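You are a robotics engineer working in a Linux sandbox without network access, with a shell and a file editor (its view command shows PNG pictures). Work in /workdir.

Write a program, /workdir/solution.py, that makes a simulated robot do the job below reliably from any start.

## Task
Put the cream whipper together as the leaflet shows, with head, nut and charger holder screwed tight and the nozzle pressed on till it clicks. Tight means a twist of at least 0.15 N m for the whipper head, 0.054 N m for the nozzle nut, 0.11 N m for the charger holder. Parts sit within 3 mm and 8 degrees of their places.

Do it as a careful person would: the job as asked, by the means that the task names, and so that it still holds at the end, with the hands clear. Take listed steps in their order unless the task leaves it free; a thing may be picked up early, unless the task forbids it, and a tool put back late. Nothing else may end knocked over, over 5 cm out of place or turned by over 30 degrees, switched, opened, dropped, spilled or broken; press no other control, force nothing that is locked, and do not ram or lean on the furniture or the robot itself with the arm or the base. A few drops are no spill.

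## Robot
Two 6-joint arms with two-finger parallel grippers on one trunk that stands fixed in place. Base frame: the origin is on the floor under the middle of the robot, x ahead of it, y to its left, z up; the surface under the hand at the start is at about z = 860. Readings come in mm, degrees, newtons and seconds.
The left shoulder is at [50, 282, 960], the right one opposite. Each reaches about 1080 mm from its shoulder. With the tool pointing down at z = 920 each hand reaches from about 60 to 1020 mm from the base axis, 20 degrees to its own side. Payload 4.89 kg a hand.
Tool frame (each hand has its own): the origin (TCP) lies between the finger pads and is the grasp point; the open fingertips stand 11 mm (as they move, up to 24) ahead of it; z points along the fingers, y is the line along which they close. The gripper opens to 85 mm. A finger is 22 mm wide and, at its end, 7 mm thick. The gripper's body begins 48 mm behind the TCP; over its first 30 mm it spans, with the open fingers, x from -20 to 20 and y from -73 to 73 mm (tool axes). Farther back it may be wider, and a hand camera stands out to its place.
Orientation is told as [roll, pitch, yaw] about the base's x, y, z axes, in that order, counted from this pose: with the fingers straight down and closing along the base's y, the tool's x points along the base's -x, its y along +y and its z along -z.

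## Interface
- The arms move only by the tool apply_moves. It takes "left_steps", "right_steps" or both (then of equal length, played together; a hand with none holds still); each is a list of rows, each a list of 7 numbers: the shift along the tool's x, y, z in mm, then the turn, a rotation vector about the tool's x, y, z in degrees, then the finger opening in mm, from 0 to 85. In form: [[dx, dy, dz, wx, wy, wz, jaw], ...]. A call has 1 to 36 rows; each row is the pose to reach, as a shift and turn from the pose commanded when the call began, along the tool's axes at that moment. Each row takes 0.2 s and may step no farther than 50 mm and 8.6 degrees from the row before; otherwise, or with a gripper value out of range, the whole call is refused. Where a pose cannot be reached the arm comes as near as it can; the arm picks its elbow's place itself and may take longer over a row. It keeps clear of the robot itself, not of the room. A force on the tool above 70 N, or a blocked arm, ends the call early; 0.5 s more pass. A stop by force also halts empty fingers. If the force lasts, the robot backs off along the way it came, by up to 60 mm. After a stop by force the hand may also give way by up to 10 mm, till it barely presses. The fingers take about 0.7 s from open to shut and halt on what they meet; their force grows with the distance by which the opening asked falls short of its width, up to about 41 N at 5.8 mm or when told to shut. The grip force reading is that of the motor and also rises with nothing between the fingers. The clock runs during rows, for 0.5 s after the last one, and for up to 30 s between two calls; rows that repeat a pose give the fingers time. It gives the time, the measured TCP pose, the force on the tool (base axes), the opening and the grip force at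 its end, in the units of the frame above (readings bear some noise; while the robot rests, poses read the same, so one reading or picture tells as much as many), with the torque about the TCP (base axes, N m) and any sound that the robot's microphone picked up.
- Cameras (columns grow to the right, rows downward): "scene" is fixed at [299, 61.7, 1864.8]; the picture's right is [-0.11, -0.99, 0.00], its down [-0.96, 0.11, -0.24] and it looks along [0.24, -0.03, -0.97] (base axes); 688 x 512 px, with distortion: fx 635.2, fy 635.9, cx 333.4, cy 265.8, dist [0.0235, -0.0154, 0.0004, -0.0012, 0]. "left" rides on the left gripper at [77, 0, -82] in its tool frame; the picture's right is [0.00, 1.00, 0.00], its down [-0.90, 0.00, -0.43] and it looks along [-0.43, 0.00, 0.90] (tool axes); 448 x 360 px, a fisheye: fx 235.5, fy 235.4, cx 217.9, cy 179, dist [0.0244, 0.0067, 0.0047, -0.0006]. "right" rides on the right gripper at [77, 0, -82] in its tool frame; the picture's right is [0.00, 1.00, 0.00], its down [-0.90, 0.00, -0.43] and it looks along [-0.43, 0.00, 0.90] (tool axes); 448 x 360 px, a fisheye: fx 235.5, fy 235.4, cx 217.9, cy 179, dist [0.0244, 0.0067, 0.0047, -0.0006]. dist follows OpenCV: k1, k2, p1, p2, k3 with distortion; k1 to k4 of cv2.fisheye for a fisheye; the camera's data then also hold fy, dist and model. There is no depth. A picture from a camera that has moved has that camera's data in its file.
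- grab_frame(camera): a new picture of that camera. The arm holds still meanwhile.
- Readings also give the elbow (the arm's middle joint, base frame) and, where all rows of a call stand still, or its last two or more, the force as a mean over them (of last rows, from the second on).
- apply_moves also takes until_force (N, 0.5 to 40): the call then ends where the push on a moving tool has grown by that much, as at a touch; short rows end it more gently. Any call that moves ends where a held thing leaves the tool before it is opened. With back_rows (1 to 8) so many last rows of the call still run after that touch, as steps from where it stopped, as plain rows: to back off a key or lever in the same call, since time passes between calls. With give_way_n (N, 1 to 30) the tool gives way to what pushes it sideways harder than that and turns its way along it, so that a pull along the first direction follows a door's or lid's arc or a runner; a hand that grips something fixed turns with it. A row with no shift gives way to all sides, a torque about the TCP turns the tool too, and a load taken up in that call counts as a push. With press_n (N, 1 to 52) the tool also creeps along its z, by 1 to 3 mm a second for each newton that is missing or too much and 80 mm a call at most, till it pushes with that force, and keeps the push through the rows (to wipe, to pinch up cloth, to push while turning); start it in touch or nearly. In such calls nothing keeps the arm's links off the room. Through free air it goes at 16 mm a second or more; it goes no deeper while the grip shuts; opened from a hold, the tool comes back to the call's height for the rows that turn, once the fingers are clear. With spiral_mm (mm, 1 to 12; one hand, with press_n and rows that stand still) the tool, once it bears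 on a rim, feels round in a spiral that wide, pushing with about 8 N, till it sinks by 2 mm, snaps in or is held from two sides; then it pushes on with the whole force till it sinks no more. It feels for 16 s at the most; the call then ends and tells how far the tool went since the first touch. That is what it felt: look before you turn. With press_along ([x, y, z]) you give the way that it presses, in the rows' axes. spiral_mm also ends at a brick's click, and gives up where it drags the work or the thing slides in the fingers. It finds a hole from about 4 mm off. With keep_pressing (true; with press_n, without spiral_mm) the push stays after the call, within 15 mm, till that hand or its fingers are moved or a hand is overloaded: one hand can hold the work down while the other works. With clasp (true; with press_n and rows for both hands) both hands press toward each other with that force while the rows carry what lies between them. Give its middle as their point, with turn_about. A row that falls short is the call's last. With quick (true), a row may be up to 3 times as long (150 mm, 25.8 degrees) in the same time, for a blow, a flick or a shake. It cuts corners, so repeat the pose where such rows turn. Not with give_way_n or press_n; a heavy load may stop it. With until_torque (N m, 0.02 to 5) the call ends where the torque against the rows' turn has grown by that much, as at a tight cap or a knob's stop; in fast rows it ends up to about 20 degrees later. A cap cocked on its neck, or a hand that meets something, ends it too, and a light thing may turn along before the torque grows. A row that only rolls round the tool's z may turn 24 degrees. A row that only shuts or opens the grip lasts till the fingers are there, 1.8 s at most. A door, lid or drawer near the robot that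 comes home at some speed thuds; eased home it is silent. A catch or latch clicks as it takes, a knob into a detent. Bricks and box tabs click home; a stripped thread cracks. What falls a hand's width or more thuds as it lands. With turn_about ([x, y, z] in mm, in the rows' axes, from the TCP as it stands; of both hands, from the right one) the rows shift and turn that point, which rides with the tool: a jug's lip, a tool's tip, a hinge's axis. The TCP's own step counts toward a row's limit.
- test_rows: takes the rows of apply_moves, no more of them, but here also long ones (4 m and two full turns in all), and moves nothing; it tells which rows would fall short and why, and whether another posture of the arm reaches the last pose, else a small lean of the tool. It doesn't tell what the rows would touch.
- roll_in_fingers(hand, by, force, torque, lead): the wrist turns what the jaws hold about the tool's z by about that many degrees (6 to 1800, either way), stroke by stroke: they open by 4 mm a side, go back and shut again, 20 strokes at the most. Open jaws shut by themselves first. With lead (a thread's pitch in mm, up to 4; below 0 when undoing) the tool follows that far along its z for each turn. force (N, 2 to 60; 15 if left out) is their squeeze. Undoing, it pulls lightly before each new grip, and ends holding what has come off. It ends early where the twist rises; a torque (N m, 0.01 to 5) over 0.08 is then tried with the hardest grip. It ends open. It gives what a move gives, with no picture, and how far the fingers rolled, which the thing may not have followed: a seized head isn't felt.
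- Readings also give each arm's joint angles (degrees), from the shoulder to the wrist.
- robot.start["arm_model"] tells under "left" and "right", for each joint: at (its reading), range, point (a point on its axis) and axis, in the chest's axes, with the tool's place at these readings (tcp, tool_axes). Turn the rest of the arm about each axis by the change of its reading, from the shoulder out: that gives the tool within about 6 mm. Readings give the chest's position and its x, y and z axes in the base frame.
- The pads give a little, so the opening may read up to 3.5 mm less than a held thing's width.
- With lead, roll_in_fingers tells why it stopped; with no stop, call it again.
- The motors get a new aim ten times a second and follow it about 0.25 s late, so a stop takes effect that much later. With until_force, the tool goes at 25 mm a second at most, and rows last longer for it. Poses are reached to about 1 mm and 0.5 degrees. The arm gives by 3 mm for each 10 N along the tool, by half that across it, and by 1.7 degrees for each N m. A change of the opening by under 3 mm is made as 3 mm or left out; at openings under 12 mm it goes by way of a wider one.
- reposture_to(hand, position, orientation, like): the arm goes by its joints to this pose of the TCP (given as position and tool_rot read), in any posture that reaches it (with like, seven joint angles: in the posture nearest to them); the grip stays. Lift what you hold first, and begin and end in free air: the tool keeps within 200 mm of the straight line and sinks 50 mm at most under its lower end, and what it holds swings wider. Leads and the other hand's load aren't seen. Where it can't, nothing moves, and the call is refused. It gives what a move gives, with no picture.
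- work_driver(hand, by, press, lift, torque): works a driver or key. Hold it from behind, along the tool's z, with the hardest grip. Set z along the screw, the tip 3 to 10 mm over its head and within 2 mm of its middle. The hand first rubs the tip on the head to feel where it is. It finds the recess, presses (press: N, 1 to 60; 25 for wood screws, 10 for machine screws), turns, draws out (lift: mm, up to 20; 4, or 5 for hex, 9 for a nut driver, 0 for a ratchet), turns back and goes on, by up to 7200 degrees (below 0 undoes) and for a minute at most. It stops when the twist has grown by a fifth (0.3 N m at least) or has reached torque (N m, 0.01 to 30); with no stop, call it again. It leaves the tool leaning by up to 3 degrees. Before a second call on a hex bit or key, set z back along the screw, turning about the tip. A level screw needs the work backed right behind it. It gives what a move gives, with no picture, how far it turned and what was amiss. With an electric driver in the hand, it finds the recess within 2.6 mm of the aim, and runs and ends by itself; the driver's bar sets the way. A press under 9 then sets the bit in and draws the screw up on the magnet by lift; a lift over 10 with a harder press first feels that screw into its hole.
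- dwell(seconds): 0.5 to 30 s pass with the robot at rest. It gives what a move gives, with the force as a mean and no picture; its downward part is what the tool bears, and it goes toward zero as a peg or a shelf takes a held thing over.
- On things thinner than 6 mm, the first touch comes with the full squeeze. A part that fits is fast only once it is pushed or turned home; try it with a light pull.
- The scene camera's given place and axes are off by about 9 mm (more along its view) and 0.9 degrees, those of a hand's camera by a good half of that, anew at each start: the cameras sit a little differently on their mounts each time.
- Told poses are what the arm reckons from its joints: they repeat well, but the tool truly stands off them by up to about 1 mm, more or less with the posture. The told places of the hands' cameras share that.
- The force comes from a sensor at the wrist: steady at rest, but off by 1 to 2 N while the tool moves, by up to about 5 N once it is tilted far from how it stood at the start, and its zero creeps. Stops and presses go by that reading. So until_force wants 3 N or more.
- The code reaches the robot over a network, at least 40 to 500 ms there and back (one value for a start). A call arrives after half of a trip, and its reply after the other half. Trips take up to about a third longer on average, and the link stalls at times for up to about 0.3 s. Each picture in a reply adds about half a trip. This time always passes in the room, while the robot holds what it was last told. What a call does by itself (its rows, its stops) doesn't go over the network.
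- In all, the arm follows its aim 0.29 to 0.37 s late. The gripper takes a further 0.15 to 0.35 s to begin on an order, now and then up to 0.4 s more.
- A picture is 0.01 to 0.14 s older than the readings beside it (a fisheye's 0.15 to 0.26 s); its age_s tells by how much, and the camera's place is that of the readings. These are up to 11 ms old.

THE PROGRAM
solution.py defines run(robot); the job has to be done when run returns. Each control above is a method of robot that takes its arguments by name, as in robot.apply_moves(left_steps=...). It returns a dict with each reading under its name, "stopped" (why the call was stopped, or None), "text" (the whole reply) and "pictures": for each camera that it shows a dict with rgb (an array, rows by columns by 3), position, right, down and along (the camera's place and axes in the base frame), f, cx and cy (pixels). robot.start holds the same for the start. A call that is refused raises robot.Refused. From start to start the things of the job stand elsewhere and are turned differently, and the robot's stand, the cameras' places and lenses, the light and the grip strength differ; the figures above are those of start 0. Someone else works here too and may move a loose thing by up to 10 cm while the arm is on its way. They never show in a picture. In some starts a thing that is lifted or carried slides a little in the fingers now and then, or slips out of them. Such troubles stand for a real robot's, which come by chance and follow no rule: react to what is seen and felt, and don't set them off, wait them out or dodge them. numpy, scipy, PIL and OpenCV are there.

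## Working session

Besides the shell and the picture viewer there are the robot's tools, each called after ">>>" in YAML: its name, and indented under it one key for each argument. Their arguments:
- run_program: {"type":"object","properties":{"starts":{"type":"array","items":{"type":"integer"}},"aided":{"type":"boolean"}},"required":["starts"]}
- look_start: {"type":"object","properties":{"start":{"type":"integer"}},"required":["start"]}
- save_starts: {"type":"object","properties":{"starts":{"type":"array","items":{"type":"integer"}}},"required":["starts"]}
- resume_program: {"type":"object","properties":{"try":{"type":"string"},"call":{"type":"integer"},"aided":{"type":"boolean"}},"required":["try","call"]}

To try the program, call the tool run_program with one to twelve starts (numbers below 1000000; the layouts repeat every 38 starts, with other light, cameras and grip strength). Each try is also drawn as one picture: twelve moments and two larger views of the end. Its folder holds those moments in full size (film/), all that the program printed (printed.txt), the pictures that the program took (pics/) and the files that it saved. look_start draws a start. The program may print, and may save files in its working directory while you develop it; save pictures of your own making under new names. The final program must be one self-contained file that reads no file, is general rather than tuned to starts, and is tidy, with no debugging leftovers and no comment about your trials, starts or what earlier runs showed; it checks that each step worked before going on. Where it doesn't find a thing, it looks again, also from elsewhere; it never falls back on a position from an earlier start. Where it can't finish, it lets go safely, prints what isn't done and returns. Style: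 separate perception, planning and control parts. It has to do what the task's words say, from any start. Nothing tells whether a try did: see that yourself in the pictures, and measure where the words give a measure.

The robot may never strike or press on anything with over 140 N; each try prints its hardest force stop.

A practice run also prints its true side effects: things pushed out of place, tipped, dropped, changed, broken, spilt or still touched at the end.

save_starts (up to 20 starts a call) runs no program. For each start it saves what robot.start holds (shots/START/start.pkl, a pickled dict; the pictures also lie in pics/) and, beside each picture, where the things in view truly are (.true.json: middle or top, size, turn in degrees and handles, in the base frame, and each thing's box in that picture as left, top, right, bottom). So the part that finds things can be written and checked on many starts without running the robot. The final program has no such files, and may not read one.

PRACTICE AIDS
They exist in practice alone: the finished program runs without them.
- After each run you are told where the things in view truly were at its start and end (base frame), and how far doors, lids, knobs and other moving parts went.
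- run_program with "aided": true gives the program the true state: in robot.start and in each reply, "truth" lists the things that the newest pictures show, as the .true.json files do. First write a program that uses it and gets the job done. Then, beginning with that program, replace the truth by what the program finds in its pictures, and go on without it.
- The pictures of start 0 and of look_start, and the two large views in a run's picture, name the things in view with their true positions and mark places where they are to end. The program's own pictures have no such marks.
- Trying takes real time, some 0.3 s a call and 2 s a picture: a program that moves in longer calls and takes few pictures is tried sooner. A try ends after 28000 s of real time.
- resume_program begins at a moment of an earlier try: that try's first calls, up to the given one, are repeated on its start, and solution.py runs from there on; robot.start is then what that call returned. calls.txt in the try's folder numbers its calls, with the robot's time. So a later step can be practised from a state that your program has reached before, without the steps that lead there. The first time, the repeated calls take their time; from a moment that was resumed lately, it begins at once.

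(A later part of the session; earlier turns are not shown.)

>>> run_program:
  starts: [49,88,114,115,116,117,118,119,120,121,122,123]
  aided: true

```text
start 49: the program ran to its end; ended at 125 s after 43 calls; force stops 0; side effects: cw tube is still touched; picture: runs/037_start49/film.png
truly, at the start (base frame, mm): whipper bottle middle [429.0, 54.0, 939.0], turned -159.0 degrees; measuring tube middle [380.0, 145.0, 898.0], turned 174.0 degrees; head gasket middle [410.0, 333.0, 892.0], turned -89.0 degrees; gas charger middle [464.0, -114.0, 904.0], turned -114.0 degrees; whipper head middle [506.0, 330.0, 894.0], turned -16.0 degrees; nozzle nut middle [486.0, -158.0, 881.0], turned 109.0 degrees; piping nozzle middle [380.0, -148.0, 880.0], turned -179.0 degrees; charger holder middle [340.0, -76.0, 885.0], turned -150.0 degrees; walnut middle [651.0, -188.0, 879.0], turned 144.0 degrees; walnut middle [655.0, -227.0, 880.0], turned 98.0 degrees; dairy board middle [464.0, 114.0, 875.0], turned -89.0 degrees; walnut middle [702.0, -183.0, 880.0], turned 123.0 degrees; walnut middle [658.0, -266.0, 880.0], turned 113.0 degrees; leaflet middle [705.0, 118.0, 993.0], turned -89.0 degrees; walnut middle [691.0, -227.0, 879.0], turned 134.0 degrees; juice glass middle [649.0, 387.0, 903.0], turned 91.0 degrees
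truly, at the end (base frame, mm): whipper bottle middle [429.0, 54.0, 939.0], turned -159.0 degrees; measuring tube middle [380.0, 145.0, 898.0], turned 174.0 degrees; head gasket middle [410.0, 333.0, 892.0], turned -89.0 degrees; gas charger middle [464.0, -114.0, 904.0], turned -114.0 degrees; whipper head middle [506.0, 330.0, 894.0], turned -16.0 degrees; nozzle nut middle [486.0, -158.0, 881.0], turned 109.0 degrees; piping nozzle middle [380.0, -148.0, 880.0], turned -179.0 degrees; charger holder middle [340.0, -76.0, 885.0], turned -150.0 degrees; dairy board middle [464.0, 114.0, 875.0], turned -89.0 degrees; leaflet middle [705.0, 118.0, 993.0], turned -89.0 degrees; juice glass middle [649.0, 387.0, 903.0], turned 91.0 degrees; juice glass middle [648.0, 487.0, 903.0], turned 91.0 degrees
~~~~^^^^^^
  File "solution.py", line 1760, in fetch
    if not any(self.handle(name) for _ in range(5)):
           ~~~^^^^^^^^^^^^^^^^^^^^^^^^^^^^^^^^^^^^^
  File "solution.py", line 1760, in <genexpr>
    if not any(self.handle(name) for _ in range(5)):
               ~~~~~~~~~~~^^^^^^
  File "solution.py", line 2152, in g
    r=f(self,*a,**k)
  File "solution.py", line 1775, in handle
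    self.take(name, plan.grasp)
    ~~~~~~~~~^^^^^^^^^^^^^^^^^^
  File "solution.py", line 1815, in take
    self.scene.felt.clear()
    ^^^^^^^^^^^^^^^
AttributeError: 'Scene' object has no attribute 'felt'

END 43 124.9 bottle

start 88: the program ran to its end; ended at 110 s after 44 calls; force stops 0; side effects: cw nut is still touched; picture: runs/037_start88/film.png
truly, at the start (base frame, mm): whipper bottle middle [448.0, 20.0, 939.0], turned 178.0 degrees; measuring tube middle [508.0, 162.0, 898.0], turned 121.0 degrees; head gasket middle [430.0, 148.0, 892.0], turned -94.0 degrees; gas charger middle [367.0, -18.0, 904.0], turned 176.0 degrees; whipper head middle [563.0, 34.0, 894.0], turned 17.0 degrees; nozzle nut middle [316.0, -333.0, 881.0], turned -97.0 degrees; piping nozzle middle [438.0, -179.0, 880.0], turned 146.0 degrees; charger holder middle [518.0, -244.0, 886.0], turned 128.0 degrees; juice glass middle [676.0, 200.0, 903.0], turned 87.0 degrees; juice glass middle [682.0, 300.0, 903.0], turned 87.0 degrees; orange half middle [791.0, 198.0, 892.0], turned 87.0 degrees; orange half middle [796.0, 283.0, 892.0], turned 87.0 degrees; leaflet middle [713.0, -73.0, 993.0], turned -93.0 degrees; breakfast board middle [795.0, 271.0, 867.0], turned 87.0 degrees; dairy board middle [466.0, -75.0, 875.0], turned -94.0 degrees; orange half middle [801.0, 368.0, 892.0], turned 87.0 degrees
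truly, at the end (base frame, mm): whipper bottle middle [448.0, 20.0, 939.0], turned 178.0 degrees; measuring tube middle [508.0, 162.0, 898.0], turned 121.0 degrees; head gasket middle [430.0, 148.0, 892.0], turned -94.0 degrees; gas charger middle [367.0, -18.0, 904.0], turned 176.0 degrees; whipper head middle [563.0, 34.0, 894.0], turned 17.0 degrees; nozzle nut middle [317.0, -334.0, 881.0], turned -8.0 degrees; piping nozzle middle [440.0, -178.0, 880.0], turned 58.0 degrees; charger holder middle [511.0, -238.0, 886.0], turned 142.0 degrees; dairy board middle [466.0, -75.0, 875.0], turned -94.0 degrees; walnut middle [637.0, -375.0, 879.0], turned 140.0 degrees; walnut middle [637.0, -414.0, 880.0], turned 93.0 degrees; walnut middle [638.0, -453.0, 880.0], turned 109.0 degrees; walnut middle [674.0, -416.0, 879.0], turned 130.0 degrees; walnut middle [688.0, -372.0, 880.0], turned 119.0 degrees; walnut middle [671.0, -454.0, 879.0], turned 103.0 degrees; nut tray middle [682.0, -411.0, 875.0], turned 87.0 degrees
y", line 2164, in run
    try: _run(robot)
         ~~~~^^^^^^^
  File "solution.py", line 2060, in run
    job.bring_in()
    ~~~~~~~~~~~~^^
  File "solution.py", line 2152, in g
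    r=f(self,*a,**k)
  File "solution.py", line 1725, in bring_in
    self.handle(name)
    ~~~~~~~~~~~^^^^^^
  File "solution.py", line 2152, in g
    r=f(self,*a,**k)
  File "solution.py", line 1775, in handle
    self.take(name, plan.grasp)
    ~~~~~~~~~^^^^^^^^^^^^^^^^^^
  File "solution.py", line 1815, in take
    self.scene.felt.clear()
    ^^^^^^^^^^^^^^^
AttributeError: 'Scene' object has no attribute 'felt'

END 44 109.8 bottle

start 114: the program ran to its end; ended at 18 s after 16 calls; force stops 0; side effects: none; picture: runs/037_start114/film.png
truly, at the start (base frame, mm): whipper bottle middle [648.0, -42.0, 939.0], turned -42.0 degrees; measuring tube middle [496.0, -57.0, 898.0], turned -6.0 degrees; head gasket middle [586.0, 216.0, 892.0], turned -101.0 degrees; gas charger middle [545.0, -138.0, 904.0], turned -82.0 degrees; whipper head middle [635.0, 119.0, 894.0], turned 113.0 degrees; nozzle nut middle [454.0, -238.0, 881.0], turned 27.0 degrees; piping nozzle middle [469.0, -198.0, 880.0], turned 129.0 degrees; charger holder middle [636.0, -244.0, 886.0], turned -3.0 degrees; dairy board middle [594.0, -9.0, 875.0], turned -101.0 degrees
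truly, at the end (base frame, mm): whipper bottle middle [648.0, -42.0, 939.0], turned -42.0 degrees; measuring tube middle [496.0, -57.0, 898.0], turned -6.0 degrees; head gasket middle [586.0, 216.0, 892.0], turned -101.0 degrees; gas charger middle [545.0, -138.0, 904.0], turned -82.0 degrees; whipper head middle [635.0, 119.0, 894.0], turned 113.0 degrees; nozzle nut middle [454.0, -238.0, 881.0], turned 27.0 degrees; piping nozzle middle [469.0, -198.0, 880.0], turned 129.0 degrees; charger holder middle [636.0, -244.0, 886.0], turned -3.0 degrees; dairy board middle [594.0, -9.0, 875.0], turned -101.0 degrees; leaflet middle [834.0, -70.0, 993.0], turned -101.0 degrees; walnut middle [716.0, -358.0, 879.0], turned 132.0 degrees; walnut middle [767.0, -363.0, 880.0], turned 111.0 degrees; walnut middle [712.0, -397.0, 880.0], turned 86.0 degrees; juice glass middle [835.0, 205.0, 903.0], turned 79.0 degrees; walnut middle [747.0, -404.0, 879.0], turned 122.0 degrees; walnut middle [802.0, -369.0, 879.0], turned 104.0 degrees
s[arm]) for arm in self.arms[::-1]):
                              ~~~^^^^^^^^^^^^^^^^^^^^^^^^^^^^^^^^^^^^^^^^^^^^^^^^^^^^^^^^^^^^^^^^^^^^^^
  File "solution.py", line 1633, in <genexpr>
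    if bottle is not None and all(self.learn_mount(arm, bottle, views[arm]) for arm in self.arms[::-1]):
                                  ~~~~~~~~~~~~~~~~^^^^^^^^^^^^^^^^^^^^^^^^^
  File "solution.py", line 1647, in learn_mount
    middle = -arm.side * arm.kinematics.solve(tool_pose(above))[5]
                         ~~~~~~~~~~~~~~~~~~~~~~~~~~~~~~~~~~~~~~^^^
TypeError: 'NoneType' object is not subscriptable

END 16 17.7 bottle

start 115: the program ran to its end; ended at 120 s after 42 calls; force stops 0; side effects: cw nozzle is still touched; picture: runs/037_start115/film.png
truly, at the start (base frame, mm): whipper bottle middle [510.0, -42.0, 939.0], turned 153.0 degrees; measuring tube middle [409.0, -238.0, 898.0], turned -52.0 degrees; head gasket middle [406.0, 120.0, 892.0], turned -92.0 degrees; gas charger middle [360.0, -294.0, 904.0], turned 168.0 degrees; whipper head middle [525.0, -163.0, 894.0], turned -88.0 degrees; nozzle nut middle [409.0, -316.0, 881.0], turned -16.0 degrees; piping nozzle middle [321.0, -26.0, 880.0], turned 61.0 degrees; charger holder middle [545.0, -315.0, 886.0], turned 40.0 degrees; leaflet middle [689.0, -111.0, 993.0], turned -92.0 degrees; dairy board middle [448.0, -102.0, 875.0], turned -92.0 degrees; walnut middle [618.0, -414.0, 879.0], turned 141.0 degrees; juice glass middle [648.0, 161.0, 903.0], turned 88.0 degrees; walnut middle [669.0, -411.0, 880.0], turned 120.0 degrees; juice glass middle [651.0, 261.0, 903.0], turned 88.0 degrees; walnut middle [620.0, -453.0, 880.0], turned 95.0 degrees; walnut middle [704.0, -411.0, 879.0], turned 113.0 degrees
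truly, at the end (base frame, mm): whipper bottle middle [510.0, -42.0, 939.0], turned 153.0 degrees; measuring tube middle [409.0, -238.0, 898.0], turned -52.0 degrees; head gasket middle [406.0, 120.0, 892.0], turned -92.0 degrees; gas charger middle [360.0, -294.0, 904.0], turned 168.0 degrees; whipper head middle [525.0, -163.0, 894.0], turned -88.0 degrees; nozzle nut middle [409.0, -316.0, 881.0], turned -16.0 degrees; piping nozzle middle [322.0, -26.0, 880.0], turned 158.0 degrees; charger holder middle [545.0, -315.0, 886.0], turned 40.0 degrees; dairy board middle [448.0, -102.0, 875.0], turned -92.0 degrees; raclette cheese slice middle [392.0, 501.0, 868.0]; cheese plate middle [430.0, 499.0, 864.0], turned 88.0 degrees; raclette cheese slice middle [468.0, 498.0, 868.0]; leaflet middle [689.0, -111.0, 993.0], turned -92.0 degrees; juice glass middle [648.0, 161.0, 903.0], turned 88.0 degrees; raclette pan middle [575.0, 465.0, 871.0], turned -2.0 degrees; fondue warmer heat dial middle [467.0, 697.0, 890.0], turned to 0.0 degrees (shut 0.0, open 90.0)
truly, parts that move: fondue warmer heat dial turns from 0 (shut) to 90 (open) degrees: 0 at the start, 0 to 0 on the way, 0 at the end
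y", line 2164, in run
    try: _run(robot)
         ~~~~^^^^^^^
  File "solution.py", line 2060, in run
    job.bring_in()
    ~~~~~~~~~~~~^^
  File "solution.py", line 2152, in g
    r=f(self,*a,**k)
  File "solution.py", line 1725, in bring_in
    self.handle(name)
    ~~~~~~~~~~~^^^^^^
  File "solution.py", line 2152, in g
    r=f(self,*a,**k)
  File "solution.py", line 1775, in handle
    self.take(name, plan.grasp)
    ~~~~~~~~~^^^^^^^^^^^^^^^^^^
  File "solution.py", line 1815, in take
    self.scene.felt.clear()
    ^^^^^^^^^^^^^^^
AttributeError: 'Scene' object has no attribute 'felt'

END 42 120.0 bottle

start 116: the program ran to its end; ended at 113 s after 43 calls; force stops 0; side effects: cw nozzle is still touched; picture: runs/037_start116/film.png
truly, at the start (base frame, mm): whipper bottle middle [502.0, 137.0, 939.0], turned 143.0 degrees; measuring tube middle [633.0, 89.0, 898.0], turned -180.0 degrees; head gasket middle [499.0, 309.0, 892.0], turned -89.0 degrees; gas charger middle [572.0, 275.0, 904.0], turned 81.0 degrees; whipper head middle [642.0, 315.0, 894.0], turned -83.0 degrees; nozzle nut middle [642.0, 22.0, 881.0], turned 162.0 degrees; piping nozzle middle [423.0, -178.0, 880.0], turned 80.0 degrees; charger holder middle [435.0, 14.0, 886.0], turned -86.0 degrees; dairy board middle [551.0, 90.0, 875.0], turned -89.0 degrees
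truly, at the end (base frame, mm): whipper bottle middle [502.0, 137.0, 939.0], turned 143.0 degrees; measuring tube middle [633.0, 89.0, 898.0], turned -180.0 degrees; head gasket middle [499.0, 309.0, 892.0], turned -89.0 degrees; gas charger middle [572.0, 275.0, 904.0], turned 81.0 degrees; whipper head middle [642.0, 315.0, 894.0], turned -83.0 degrees; nozzle nut middle [642.0, 22.0, 881.0], turned 162.0 degrees; piping nozzle middle [423.0, -178.0, 880.0], turned 80.0 degrees; charger holder middle [435.0, 14.0, 886.0], turned -86.0 degrees; dairy board middle [551.0, 90.0, 875.0], turned -89.0 degrees; linen drawer middle [639.0, -356.0, 740.0], slid to 0.0 (shut 0.0, open 361.0); walnut middle [740.0, -240.0, 879.0], turned 143.0 degrees; walnut middle [743.0, -278.0, 880.0], turned 96.0 degrees; walnut middle [746.0, -317.0, 880.0], turned 112.0 degrees; walnut middle [779.0, -279.0, 879.0], turned 133.0 degrees; walnut middle [791.0, -235.0, 880.0], turned 122.0 degrees; nut tray middle [787.0, -274.0, 875.0], turned 90.0 degrees
truly, parts that move: linen drawer slides from 0 (shut) to 361 (open) mm: 0 at the start, 0 to 0 on the way, 0 at the end; fondue fork drawer slides from 0 (shut) to 361 (open) mm: 0 at the start, 0 to 0 on the way, 0 at the end
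y", line 2164, in run
    try: _run(robot)
         ~~~~^^^^^^^
  File "solution.py", line 2060, in run
    job.bring_in()
    ~~~~~~~~~~~~^^
  File "solution.py", line 2152, in g
    r=f(self,*a,**k)
  File "solution.py", line 1725, in bring_in
    self.handle(name)
    ~~~~~~~~~~~^^^^^^
  File "solution.py", line 2152, in g
    r=f(self,*a,**k)
  File "solution.py", line 1775, in handle
    self.take(name, plan.grasp)
    ~~~~~~~~~^^^^^^^^^^^^^^^^^^
  File "solution.py", line 1815, in take
    self.scene.felt.clear()
    ^^^^^^^^^^^^^^^
AttributeError: 'Scene' object has no attribute 'felt'

END 43 113.2 bottle

start 117: the program ran to its end; ended at 103 s after 43 calls; force stops 0; side effects: cw tube is still touched; picture: runs/037_start117/film.png
truly, at the start (base frame, mm): whipper bottle middle [535.0, 13.0, 939.0], turned -157.0 degrees; measuring tube middle [414.0, 48.0, 898.0], turned -131.0 degrees; head gasket middle [492.0, 187.0, 892.0], turned -100.0 degrees; gas charger middle [535.0, -227.0, 904.0], turned -178.0 degrees; whipper head middle [594.0, 225.0, 894.0], turned 10.0 degrees; nozzle nut middle [404.0, -117.0, 881.0], turned -143.0 degrees; piping nozzle middle [471.0, -177.0, 880.0], turned 63.0 degrees; charger holder middle [554.0, -320.0, 886.0], turned 177.0 degrees; leaflet middle [739.0, -82.0, 993.0], turned -100.0 degrees; walnut middle [625.0, -372.0, 879.0], turned 133.0 degrees; dairy board middle [501.0, -39.0, 875.0], turned -100.0 degrees; walnut middle [621.0, -411.0, 880.0], turned 86.0 degrees; walnut middle [676.0, -377.0, 880.0], turned 111.0 degrees; walnut middle [657.0, -418.0, 879.0], turned 122.0 degrees; juice glass middle [755.0, 291.0, 903.0], turned 80.0 degrees; juice glass middle [737.0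, 192.0, 903.0], turned 80.0 degrees
truly, at the end (base frame, mm): whipper bottle middle [535.0, 13.0, 939.0], turned -157.0 degrees; measuring tube middle [413.0, 48.0, 898.0], turned -131.0 degrees; head gasket middle [492.0, 187.0, 892.0], turned -100.0 degrees; gas charger middle [535.0, -227.0, 904.0], turned -178.0 degrees; whipper head middle [594.0, 225.0, 894.0], turned 10.0 degrees; nozzle nut middle [407.0, -120.0, 881.0], turned -53.0 degrees; piping nozzle middle [472.0, -178.0, 880.0], turned -25.0 degrees; charger holder middle [552.0, -313.0, 886.0], turned 107.0 degrees; dairy board middle [501.0, -39.0, 875.0], turned -100.0 degrees; fondue fork drawer middle [596.0, 26.0, 740.0], slid to 0.0 (shut 0.0, open 361.0); leaflet middle [739.0, -82.0, 993.0], turned -100.0 degrees; juice glass middle [737.0, 192.0, 903.0], turned 80.0 degrees; juice glass middle [755.0, 291.0, 903.0], turned 80.0 degrees; walnut middle [617.0, -450.0, 880.0], turned 102.0 degrees; walnut middle [621.0, -411.0, 880.0], turned 86.0 degrees; walnut middle [625.0, -372.0, 879.0], turned 133.0 degrees
truly, parts that move: fondue fork drawer slides from 0 (shut) to 361 (open) mm: 0 at the start, 0 to 0 on the way, 0 at the end
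~~~~^^^^^^
  File "solution.py", line 1760, in fetch
    if not any(self.handle(name) for _ in range(5)):
           ~~~^^^^^^^^^^^^^^^^^^^^^^^^^^^^^^^^^^^^^
  File "solution.py", line 1760, in <genexpr>
    if not any(self.handle(name) for _ in range(5)):
               ~~~~~~~~~~~^^^^^^
  File "solution.py", line 2152, in g
    r=f(self,*a,**k)
  File "solution.py", line 1775, in handle
    self.take(name, plan.grasp)
    ~~~~~~~~~^^^^^^^^^^^^^^^^^^
  File "solution.py", line 1815, in take
    self.scene.felt.clear()
    ^^^^^^^^^^^^^^^
AttributeError: 'Scene' object has no attribute 'felt'

END 43 102.9 bottle

start 118: the program ran to its end; ended at 105 s after 43 calls; force stops 0; side effects: cw tube is still touched; picture: runs/037_start118/film.png
truly, at the start (base frame, mm): whipper bottle middle [581.0, 209.0, 939.0], turned 98.0 degrees; measuring tube middle [414.0, 261.0, 898.0], turned 26.0 degrees; head gasket middle [438.0, 355.0, 892.0], turned -82.0 degrees; gas charger middle [359.0, 273.0, 892.0], turned -53.0 degrees; whipper head middle [518.0, 381.0, 894.0], turned 49.0 degrees; nozzle nut middle [426.0, 38.0, 881.0], turned 83.0 degrees; piping nozzle middle [471.0, 18.0, 880.0], turned 50.0 degrees; charger holder middle [486.0, -124.0, 886.0], turned 71.0 degrees; juice glass middle [654.0, 538.0, 903.0], turned 98.0 degrees; raclette cheese slice middle [431.0, 738.0, 868.0]; raclette cheese slice middle [356.0, 727.0, 868.0]; dairy board middle [519.0, 144.0, 875.0], turned -82.0 degrees; cheese plate middle [393.0, 733.0, 864.0], turned 98.0 degrees
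truly, at the end (base frame, mm): whipper bottle middle [581.0, 209.0, 939.0], turned 98.0 degrees; measuring tube middle [414.0, 260.0, 898.0], turned 26.0 degrees; head gasket middle [438.0, 355.0, 892.0], turned -82.0 degrees; gas charger middle [359.0, 273.0, 892.0], turned -53.0 degrees; whipper head middle [518.0, 381.0, 894.0], turned 49.0 degrees; nozzle nut middle [429.0, 38.0, 881.0], turned -2.0 degrees; piping nozzle middle [473.0, 17.0, 880.0], turned -30.0 degrees; charger holder middle [486.0, -119.0, 886.0], turned 92.0 degrees; dairy board middle [519.0, 144.0, 875.0], turned -82.0 degrees; juice glass middle [668.0, 439.0, 903.0], turned 98.0 degrees; leaflet middle [758.0, 179.0, 993.0], turned -82.0 degrees; juice glass middle [654.0, 538.0, 903.0], turned 98.0 degrees; orange half middle [781.0, 460.0, 892.0], turned 98.0 degrees
~~~~^^^^^^
  File "solution.py", line 1760, in fetch
    if not any(self.handle(name) for _ in range(5)):
           ~~~^^^^^^^^^^^^^^^^^^^^^^^^^^^^^^^^^^^^^
  File "solution.py", line 1760, in <genexpr>
    if not any(self.handle(name) for _ in range(5)):
               ~~~~~~~~~~~^^^^^^
  File "solution.py", line 2152, in g
    r=f(self,*a,**k)
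  File "solution.py", line 1775, in handle
    self.take(name, plan.grasp)
    ~~~~~~~~~^^^^^^^^^^^^^^^^^^
  File "solution.py", line 1815, in take
    self.scene.felt.clear()
    ^^^^^^^^^^^^^^^
AttributeError: 'Scene' object has no attribute 'felt'

END 43 104.9 bottle

start 119: the program ran to its end; ended at 110 s after 44 calls; force stops 0; side effects: cw tube is still touched; picture: runs/037_start119/film.png
truly, at the start (base frame, mm): whipper bottle middle [447.0, -64.0, 939.0], turned -29.0 degrees; measuring tube middle [309.0, -28.0, 898.0], turned 9.0 degrees; head gasket middle [385.0, 122.0, 892.0], turned -93.0 degrees; gas charger middle [385.0, -259.0, 904.0], turned -42.0 degrees; whipper head middle [468.0, 93.0, 894.0], turned -75.0 degrees; nozzle nut middle [303.0, -77.0, 881.0], turned -179.0 degrees; piping nozzle middle [472.0, -366.0, 880.0], turned 33.0 degrees; charger holder middle [501.0, -169.0, 886.0], turned 60.0 degrees; walnut middle [591.0, -415.0, 879.0], turned 140.0 degrees; walnut middle [592.0, -454.0, 880.0], turned 94.0 degrees; walnut middle [642.0, -412.0, 880.0], turned 119.0 degrees; walnut middle [628.0, -456.0, 879.0], turned 130.0 degrees; walnut middle [593.0, -493.0, 880.0], turned 109.0 degrees; walnut middle [677.0, -413.0, 879.0], turned 112.0 degrees; nut tray middle [637.0, -451.0, 875.0], turned 87.0 degrees; walnut middle [625.0, -494.0, 879.0], turned 103.0 degrees
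truly, at the end (base frame, mm): whipper bottle middle [447.0, -64.0, 939.0], turned -29.0 degrees; measuring tube middle [309.0, -28.0, 898.0], turned 9.0 degrees; head gasket middle [385.0, 122.0, 892.0], turned -93.0 degrees; gas charger middle [385.0, -259.0, 904.0], turned -42.0 degrees; whipper head middle [468.0, 93.0, 894.0], turned -75.0 degrees; nozzle nut middle [303.0, -73.0, 881.0], turned 92.0 degrees; piping nozzle middle [473.0, -368.0, 880.0], turned -56.0 degrees; charger holder middle [503.0, -167.0, 886.0], turned 45.0 degrees; dairy board middle [424.0, -100.0, 875.0], turned -93.0 degrees; raclette cheese slice middle [375.0, 503.0, 868.0]; cheese plate middle [413.0, 501.0, 864.0], turned 87.0 degrees; leaflet middle [665.0, -112.0, 993.0], turned -93.0 degrees; raclette cheese slice middle [451.0, 499.0, 868.0]; juice glass middle [627.0, 160.0, 903.0], turned 87.0 degrees; raclette pan middle [558.0, 465.0, 871.0], turned -3.0 degrees; juice glass middle [632.0, 260.0, 903.0], turned 87.0 degrees
truly, parts that move: fondue warmer heat dial turns from 0 (shut) to 90 (open) degrees: 0 at the start, 0 to 0 on the way, 0 at the end
~~~~^^^^^^
  File "solution.py", line 1760, in fetch
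    if not any(self.handle(name) for _ in range(5)):
           ~~~^^^^^^^^^^^^^^^^^^^^^^^^^^^^^^^^^^^^^
  File "solution.py", line 1760, in <genexpr>
    if not any(self.handle(name) for _ in range(5)):
               ~~~~~~~~~~~^^^^^^
  File "solution.py", line 2152, in g
    r=f(self,*a,**k)
  File "solution.py", line 1775, in handle
    self.take(name, plan.grasp)
    ~~~~~~~~~^^^^^^^^^^^^^^^^^^
  File "solution.py", line 1815, in take
    self.scene.felt.clear()
    ^^^^^^^^^^^^^^^
AttributeError: 'Scene' object has no attribute 'felt'

END 44 110.3 bottle

start 120: the program ran to its end; ended at 108 s after 44 calls; force stops 0; side effects: cw tube is still touched; picture: runs/037_start120/film.png
truly, at the start (base frame, mm): whipper bottle middle [528.0, 40.0, 939.0], turned -59.0 degrees; measuring tube middle [465.0, 127.0, 898.0], turned 95.0 degrees; head gasket middle [531.0, 328.0, 892.0], turned -89.0 degrees; gas charger middle [664.0, 43.0, 904.0], turned 38.0 degrees; whipper head middle [661.0, 364.0, 894.0], turned -138.0 degrees; nozzle nut middle [481.0, -124.0, 881.0], turned -2.0 degrees; piping nozzle middle [610.0, 2.0, 880.0], turned 37.0 degrees; charger holder middle [681.0, -129.0, 886.0], turned -171.0 degrees; dairy board middle [586.0, 109.0, 875.0], turned -89.0 degrees
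truly, at the end (base frame, mm): whipper bottle middle [528.0, 40.0, 939.0], turned -59.0 degrees; measuring tube middle [465.0, 128.0, 898.0], turned 95.0 degrees; head gasket middle [531.0, 328.0, 892.0], turned -89.0 degrees; gas charger middle [664.0, 43.0, 904.0], turned 38.0 degrees; whipper head middle [661.0, 364.0, 894.0], turned -138.0 degrees; nozzle nut middle [481.0, -120.0, 881.0], turned 88.0 degrees; piping nozzle middle [609.0, 4.0, 880.0], turned 126.0 degrees; charger holder middle [682.0, -123.0, 886.0], turned 84.0 degrees; dairy board middle [586.0, 109.0, 875.0], turned -89.0 degrees; leaflet middle [828.0, 115.0, 993.0], turned -89.0 degrees; juice glass middle [770.0, 384.0, 903.0], turned 91.0 degrees; walnut middle [775.0, -192.0, 879.0], turned 145.0 degrees
~~~~^^^^^^
  File "solution.py", line 1760, in fetch
    if not any(self.handle(name) for _ in range(5)):
           ~~~^^^^^^^^^^^^^^^^^^^^^^^^^^^^^^^^^^^^^
  File "solution.py", line 1760, in <genexpr>
    if not any(self.handle(name) for _ in range(5)):
               ~~~~~~~~~~~^^^^^^
  File "solution.py", line 2152, in g
    r=f(self,*a,**k)
  File "solution.py", line 1775, in handle
    self.take(name, plan.grasp)
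    ~~~~~~~~~^^^^^^^^^^^^^^^^^^
  File "solution.py", line 1815, in take
    self.scene.felt.clear()
    ^^^^^^^^^^^^^^^
AttributeError: 'Scene' object has no attribute 'felt'

END 44 107.5 bottle

start 121: the program ran to its end; ended at 113 s after 42 calls; force stops 0; side effects: cw holder is still touched; picture: runs/037_start121/film.png
truly, at the start (base frame, mm): whipper bottle middle [525.0, 98.0, 939.0], turned 41.0 degrees; measuring tube middle [405.0, 176.0, 898.0], turned 61.0 degrees; head gasket middle [481.0, 256.0, 892.0], turned -90.0 degrees; gas charger middle [433.0, -108.0, 904.0], turned 8.0 degrees; whipper head middle [614.0, 257.0, 894.0], turned -179.0 degrees; nozzle nut middle [528.0, -104.0, 881.0], turned -47.0 degrees; piping nozzle middle [455.0, -234.0, 880.0], turned 54.0 degrees; charger holder middle [409.0, -50.0, 886.0], turned -150.0 degrees; juice glass middle [722.0, 306.0, 903.0], turned 90.0 degrees; dairy board middle [531.0, 36.0, 875.0], turned -90.0 degrees; juice glass middle [722.0, 406.0, 903.0], turned 90.0 degrees; walnut middle [712.0, -270.0, 879.0], turned 143.0 degrees; leaflet middle [773.0, 36.0, 993.0], turned -90.0 degrees
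truly, at the end (base frame, mm): whipper bottle middle [525.0, 98.0, 939.0], turned 41.0 degrees; measuring tube middle [405.0, 176.0, 898.0], turned 61.0 degrees; head gasket middle [481.0, 256.0, 892.0], turned -90.0 degrees; gas charger middle [433.0, -108.0, 904.0], turned 8.0 degrees; whipper head middle [614.0, 257.0, 894.0], turned -179.0 degrees; nozzle nut middle [530.0, -101.0, 881.0], turned 42.0 degrees; piping nozzle middle [454.0, -233.0, 880.0], turned 144.0 degrees; charger holder middle [409.0, -50.0, 887.0], turned -66.0 degrees; dairy board middle [531.0, 36.0, 875.0], turned -90.0 degrees; fondue fork drawer middle [613.0, 117.0, 740.0], slid to 0.0 (shut 0.0, open 361.0); leaflet middle [773.0, 36.0, 993.0], turned -90.0 degrees; walnut middle [712.0, -270.0, 879.0], turned 143.0 degrees; raclette cheese slice middle [454.0, 637.0, 868.0]; walnut middle [715.0, -309.0, 880.0], turned 97.0 degrees; cheese plate middle [492.0, 636.0, 864.0], turned 90.0 degrees; walnut middle [763.0, -265.0, 880.0], turned 122.0 degrees
truly, parts that move: fondue fork drawer slides from 0 (shut) to 361 (open) mm: 0 at the start, 0 to 0 on the way, 0 at the end
y", line 2164, in run
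    try: _run(robot)
         ~~~~^^^^^^^
  File "solution.py", line 2060, in run
    job.bring_in()
    ~~~~~~~~~~~~^^
  File "solution.py", line 2152, in g
    r=f(self,*a,**k)
  File "solution.py", line 1725, in bring_in
    self.handle(name)
    ~~~~~~~~~~~^^^^^^
  File "solution.py", line 2152, in g
    r=f(self,*a,**k)
  File "solution.py", line 1775, in handle
    self.take(name, plan.grasp)
    ~~~~~~~~~^^^^^^^^^^^^^^^^^^
  File "solution.py", line 1815, in take
    self.scene.felt.clear()
    ^^^^^^^^^^^^^^^
AttributeError: 'Scene' object has no attribute 'felt'

END 42 113.4 bottle

start 122: the program ran to its end; ended at 116 s after 44 calls; force stops 0; side effects: cw nut is still touched; picture: runs/037_start122/film.png
truly, at the start (base frame, mm): whipper bottle middle [524.0, 65.0, 939.0], turned -148.0 degrees; measuring tube middle [614.0, 176.0, 898.0], turned 36.0 degrees; head gasket middle [466.0, 327.0, 892.0], turned -85.0 degrees; gas charger middle [570.0, -130.0, 904.0], turned -33.0 degrees; whipper head middle [418.0, 139.0, 894.0], turned -9.0 degrees; nozzle nut middle [431.0, -164.0, 881.0], turned -48.0 degrees; piping nozzle middle [459.0, -97.0, 880.0], turned 21.0 degrees; charger holder middle [514.0, -46.0, 886.0], turned 127.0 degrees; dairy board middle [536.0, 113.0, 875.0], turned -85.0 degrees
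truly, at the end (base frame, mm): whipper bottle middle [524.0, 65.0, 939.0], turned -148.0 degrees; measuring tube middle [614.0, 176.0, 898.0], turned 36.0 degrees; head gasket middle [466.0, 327.0, 892.0], turned -85.0 degrees; gas charger middle [570.0, -130.0, 904.0], turned -33.0 degrees; whipper head middle [418.0, 139.0, 894.0], turned -9.0 degrees; nozzle nut middle [431.0, -163.0, 882.0], turned 54.0 degrees; piping nozzle middle [459.0, -95.0, 880.0], turned 111.0 degrees; charger holder middle [521.0, -41.0, 886.0], turned 39.0 degrees; dairy board middle [536.0, 113.0, 875.0], turned -85.0 degrees; walnut middle [744.0, -175.0, 879.0], turned 148.0 degrees; walnut middle [795.0, -166.0, 880.0], turned 127.0 degrees; nut tray middle [795.0, -205.0, 875.0], turned 95.0 degrees; walnut middle [829.0, -162.0, 879.0], turned 120.0 degrees; raclette cheese slice middle [405.0, 704.0, 868.0]; cheese plate middle [443.0, 707.0, 864.0], turned 95.0 degrees; leaflet middle [776.0, 134.0, 993.0], turned -85.0 degrees
y", line 2164, in run
    try: _run(robot)
         ~~~~^^^^^^^
  File "solution.py", line 2060, in run
    job.bring_in()
    ~~~~~~~~~~~~^^
  File "solution.py", line 2152, in g
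    r=f(self,*a,**k)
  File "solution.py", line 1725, in bring_in
    self.handle(name)
    ~~~~~~~~~~~^^^^^^
  File "solution.py", line 2152, in g
    r=f(self,*a,**k)
  File "solution.py", line 1775, in handle
    self.take(name, plan.grasp)
    ~~~~~~~~~^^^^^^^^^^^^^^^^^^
  File "solution.py", line 1815, in take
    self.scene.felt.clear()
    ^^^^^^^^^^^^^^^
AttributeError: 'Scene' object has no attribute 'felt'

END 44 116.2 bottle

start 123: the program ran to its end; ended at 105 s after 43 calls; force stops 0; side effects: cw tube is still touched; picture: runs/037_start123/film.png
truly, at the start (base frame, mm): whipper bottle middle [565.0, 118.0, 939.0], turned 84.0 degrees; measuring tube middle [596.0, 193.0, 898.0], turned -109.0 degrees; head gasket middle [573.0, 288.0, 892.0], turned -94.0 degrees; gas charger middle [478.0, 80.0, 904.0], turned -151.0 degrees; whipper head middle [685.0, 126.0, 894.0], turned 121.0 degrees; nozzle nut middle [695.0, -126.0, 881.0], turned -157.0 degrees; piping nozzle middle [594.0, -158.0, 880.0], turned 15.0 degrees; charger holder middle [673.0, -69.0, 886.0], turned 155.0 degrees; dairy board middle [607.0, 65.0, 875.0], turned -94.0 degrees
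truly, at the end (base frame, mm): whipper bottle middle [565.0, 118.0, 939.0], turned 84.0 degrees; measuring tube middle [596.0, 192.0, 898.0], turned -109.0 degrees; head gasket middle [573.0, 288.0, 892.0], turned -94.0 degrees; gas charger middle [478.0, 80.0, 904.0], turned -151.0 degrees; whipper head middle [685.0, 126.0, 894.0], turned 121.0 degrees; nozzle nut middle [693.0, -123.0, 881.0], turned 114.0 degrees; piping nozzle middle [594.0, -155.0, 880.0], turned 103.0 degrees; charger holder middle [670.0, -68.0, 886.0], turned 152.0 degrees; dairy board middle [607.0, 65.0, 875.0], turned -94.0 degrees; juice glass middle [816.0, 322.0, 903.0], turned 86.0 degrees; leaflet middle [848.0, 49.0, 993.0], turned -94.0 degrees; juice glass middle [822.0, 421.0, 903.0], turned 86.0 degrees; orange half middle [931.0, 319.0, 892.0], turned 86.0 degrees; breakfast board middle [936.0, 391.0, 867.0], turned 86.0 degrees; orange half middle [936.0, 403.0, 892.0], turned 86.0 degrees
~~~~^^^^^^
  File "solution.py", line 1760, in fetch
    if not any(self.handle(name) for _ in range(5)):
           ~~~^^^^^^^^^^^^^^^^^^^^^^^^^^^^^^^^^^^^^
  File "solution.py", line 1760, in <genexpr>
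    if not any(self.handle(name) for _ in range(5)):
               ~~~~~~~~~~~^^^^^^
  File "solution.py", line 2152, in g
    r=f(self,*a,**k)
  File "solution.py", line 1775, in handle
    self.take(name, plan.grasp)
    ~~~~~~~~~^^^^^^^^^^^^^^^^^^
  File "solution.py", line 1815, in take
    self.scene.felt.clear()
    ^^^^^^^^^^^^^^^
AttributeError: 'Scene' object has no attribute 'felt'

END 43 104.7 bottle
```

```bash
cd /workdir && wc -l src/*.py && grep -n "felt\|plan_set_down\|plan_relay\|BEYOND_DOUBT" src/*.py
```

```text
  460 src/a_shapes.py
  154 src/b_view.py
  260 src/c_find.py
   65 src/d_kin.py
  464 src/e_plan.py
  139 src/f_arm.py
  527 src/g_job.py
 2069 total
src/g_job.py:273:        self.scene.felt.clear()
```

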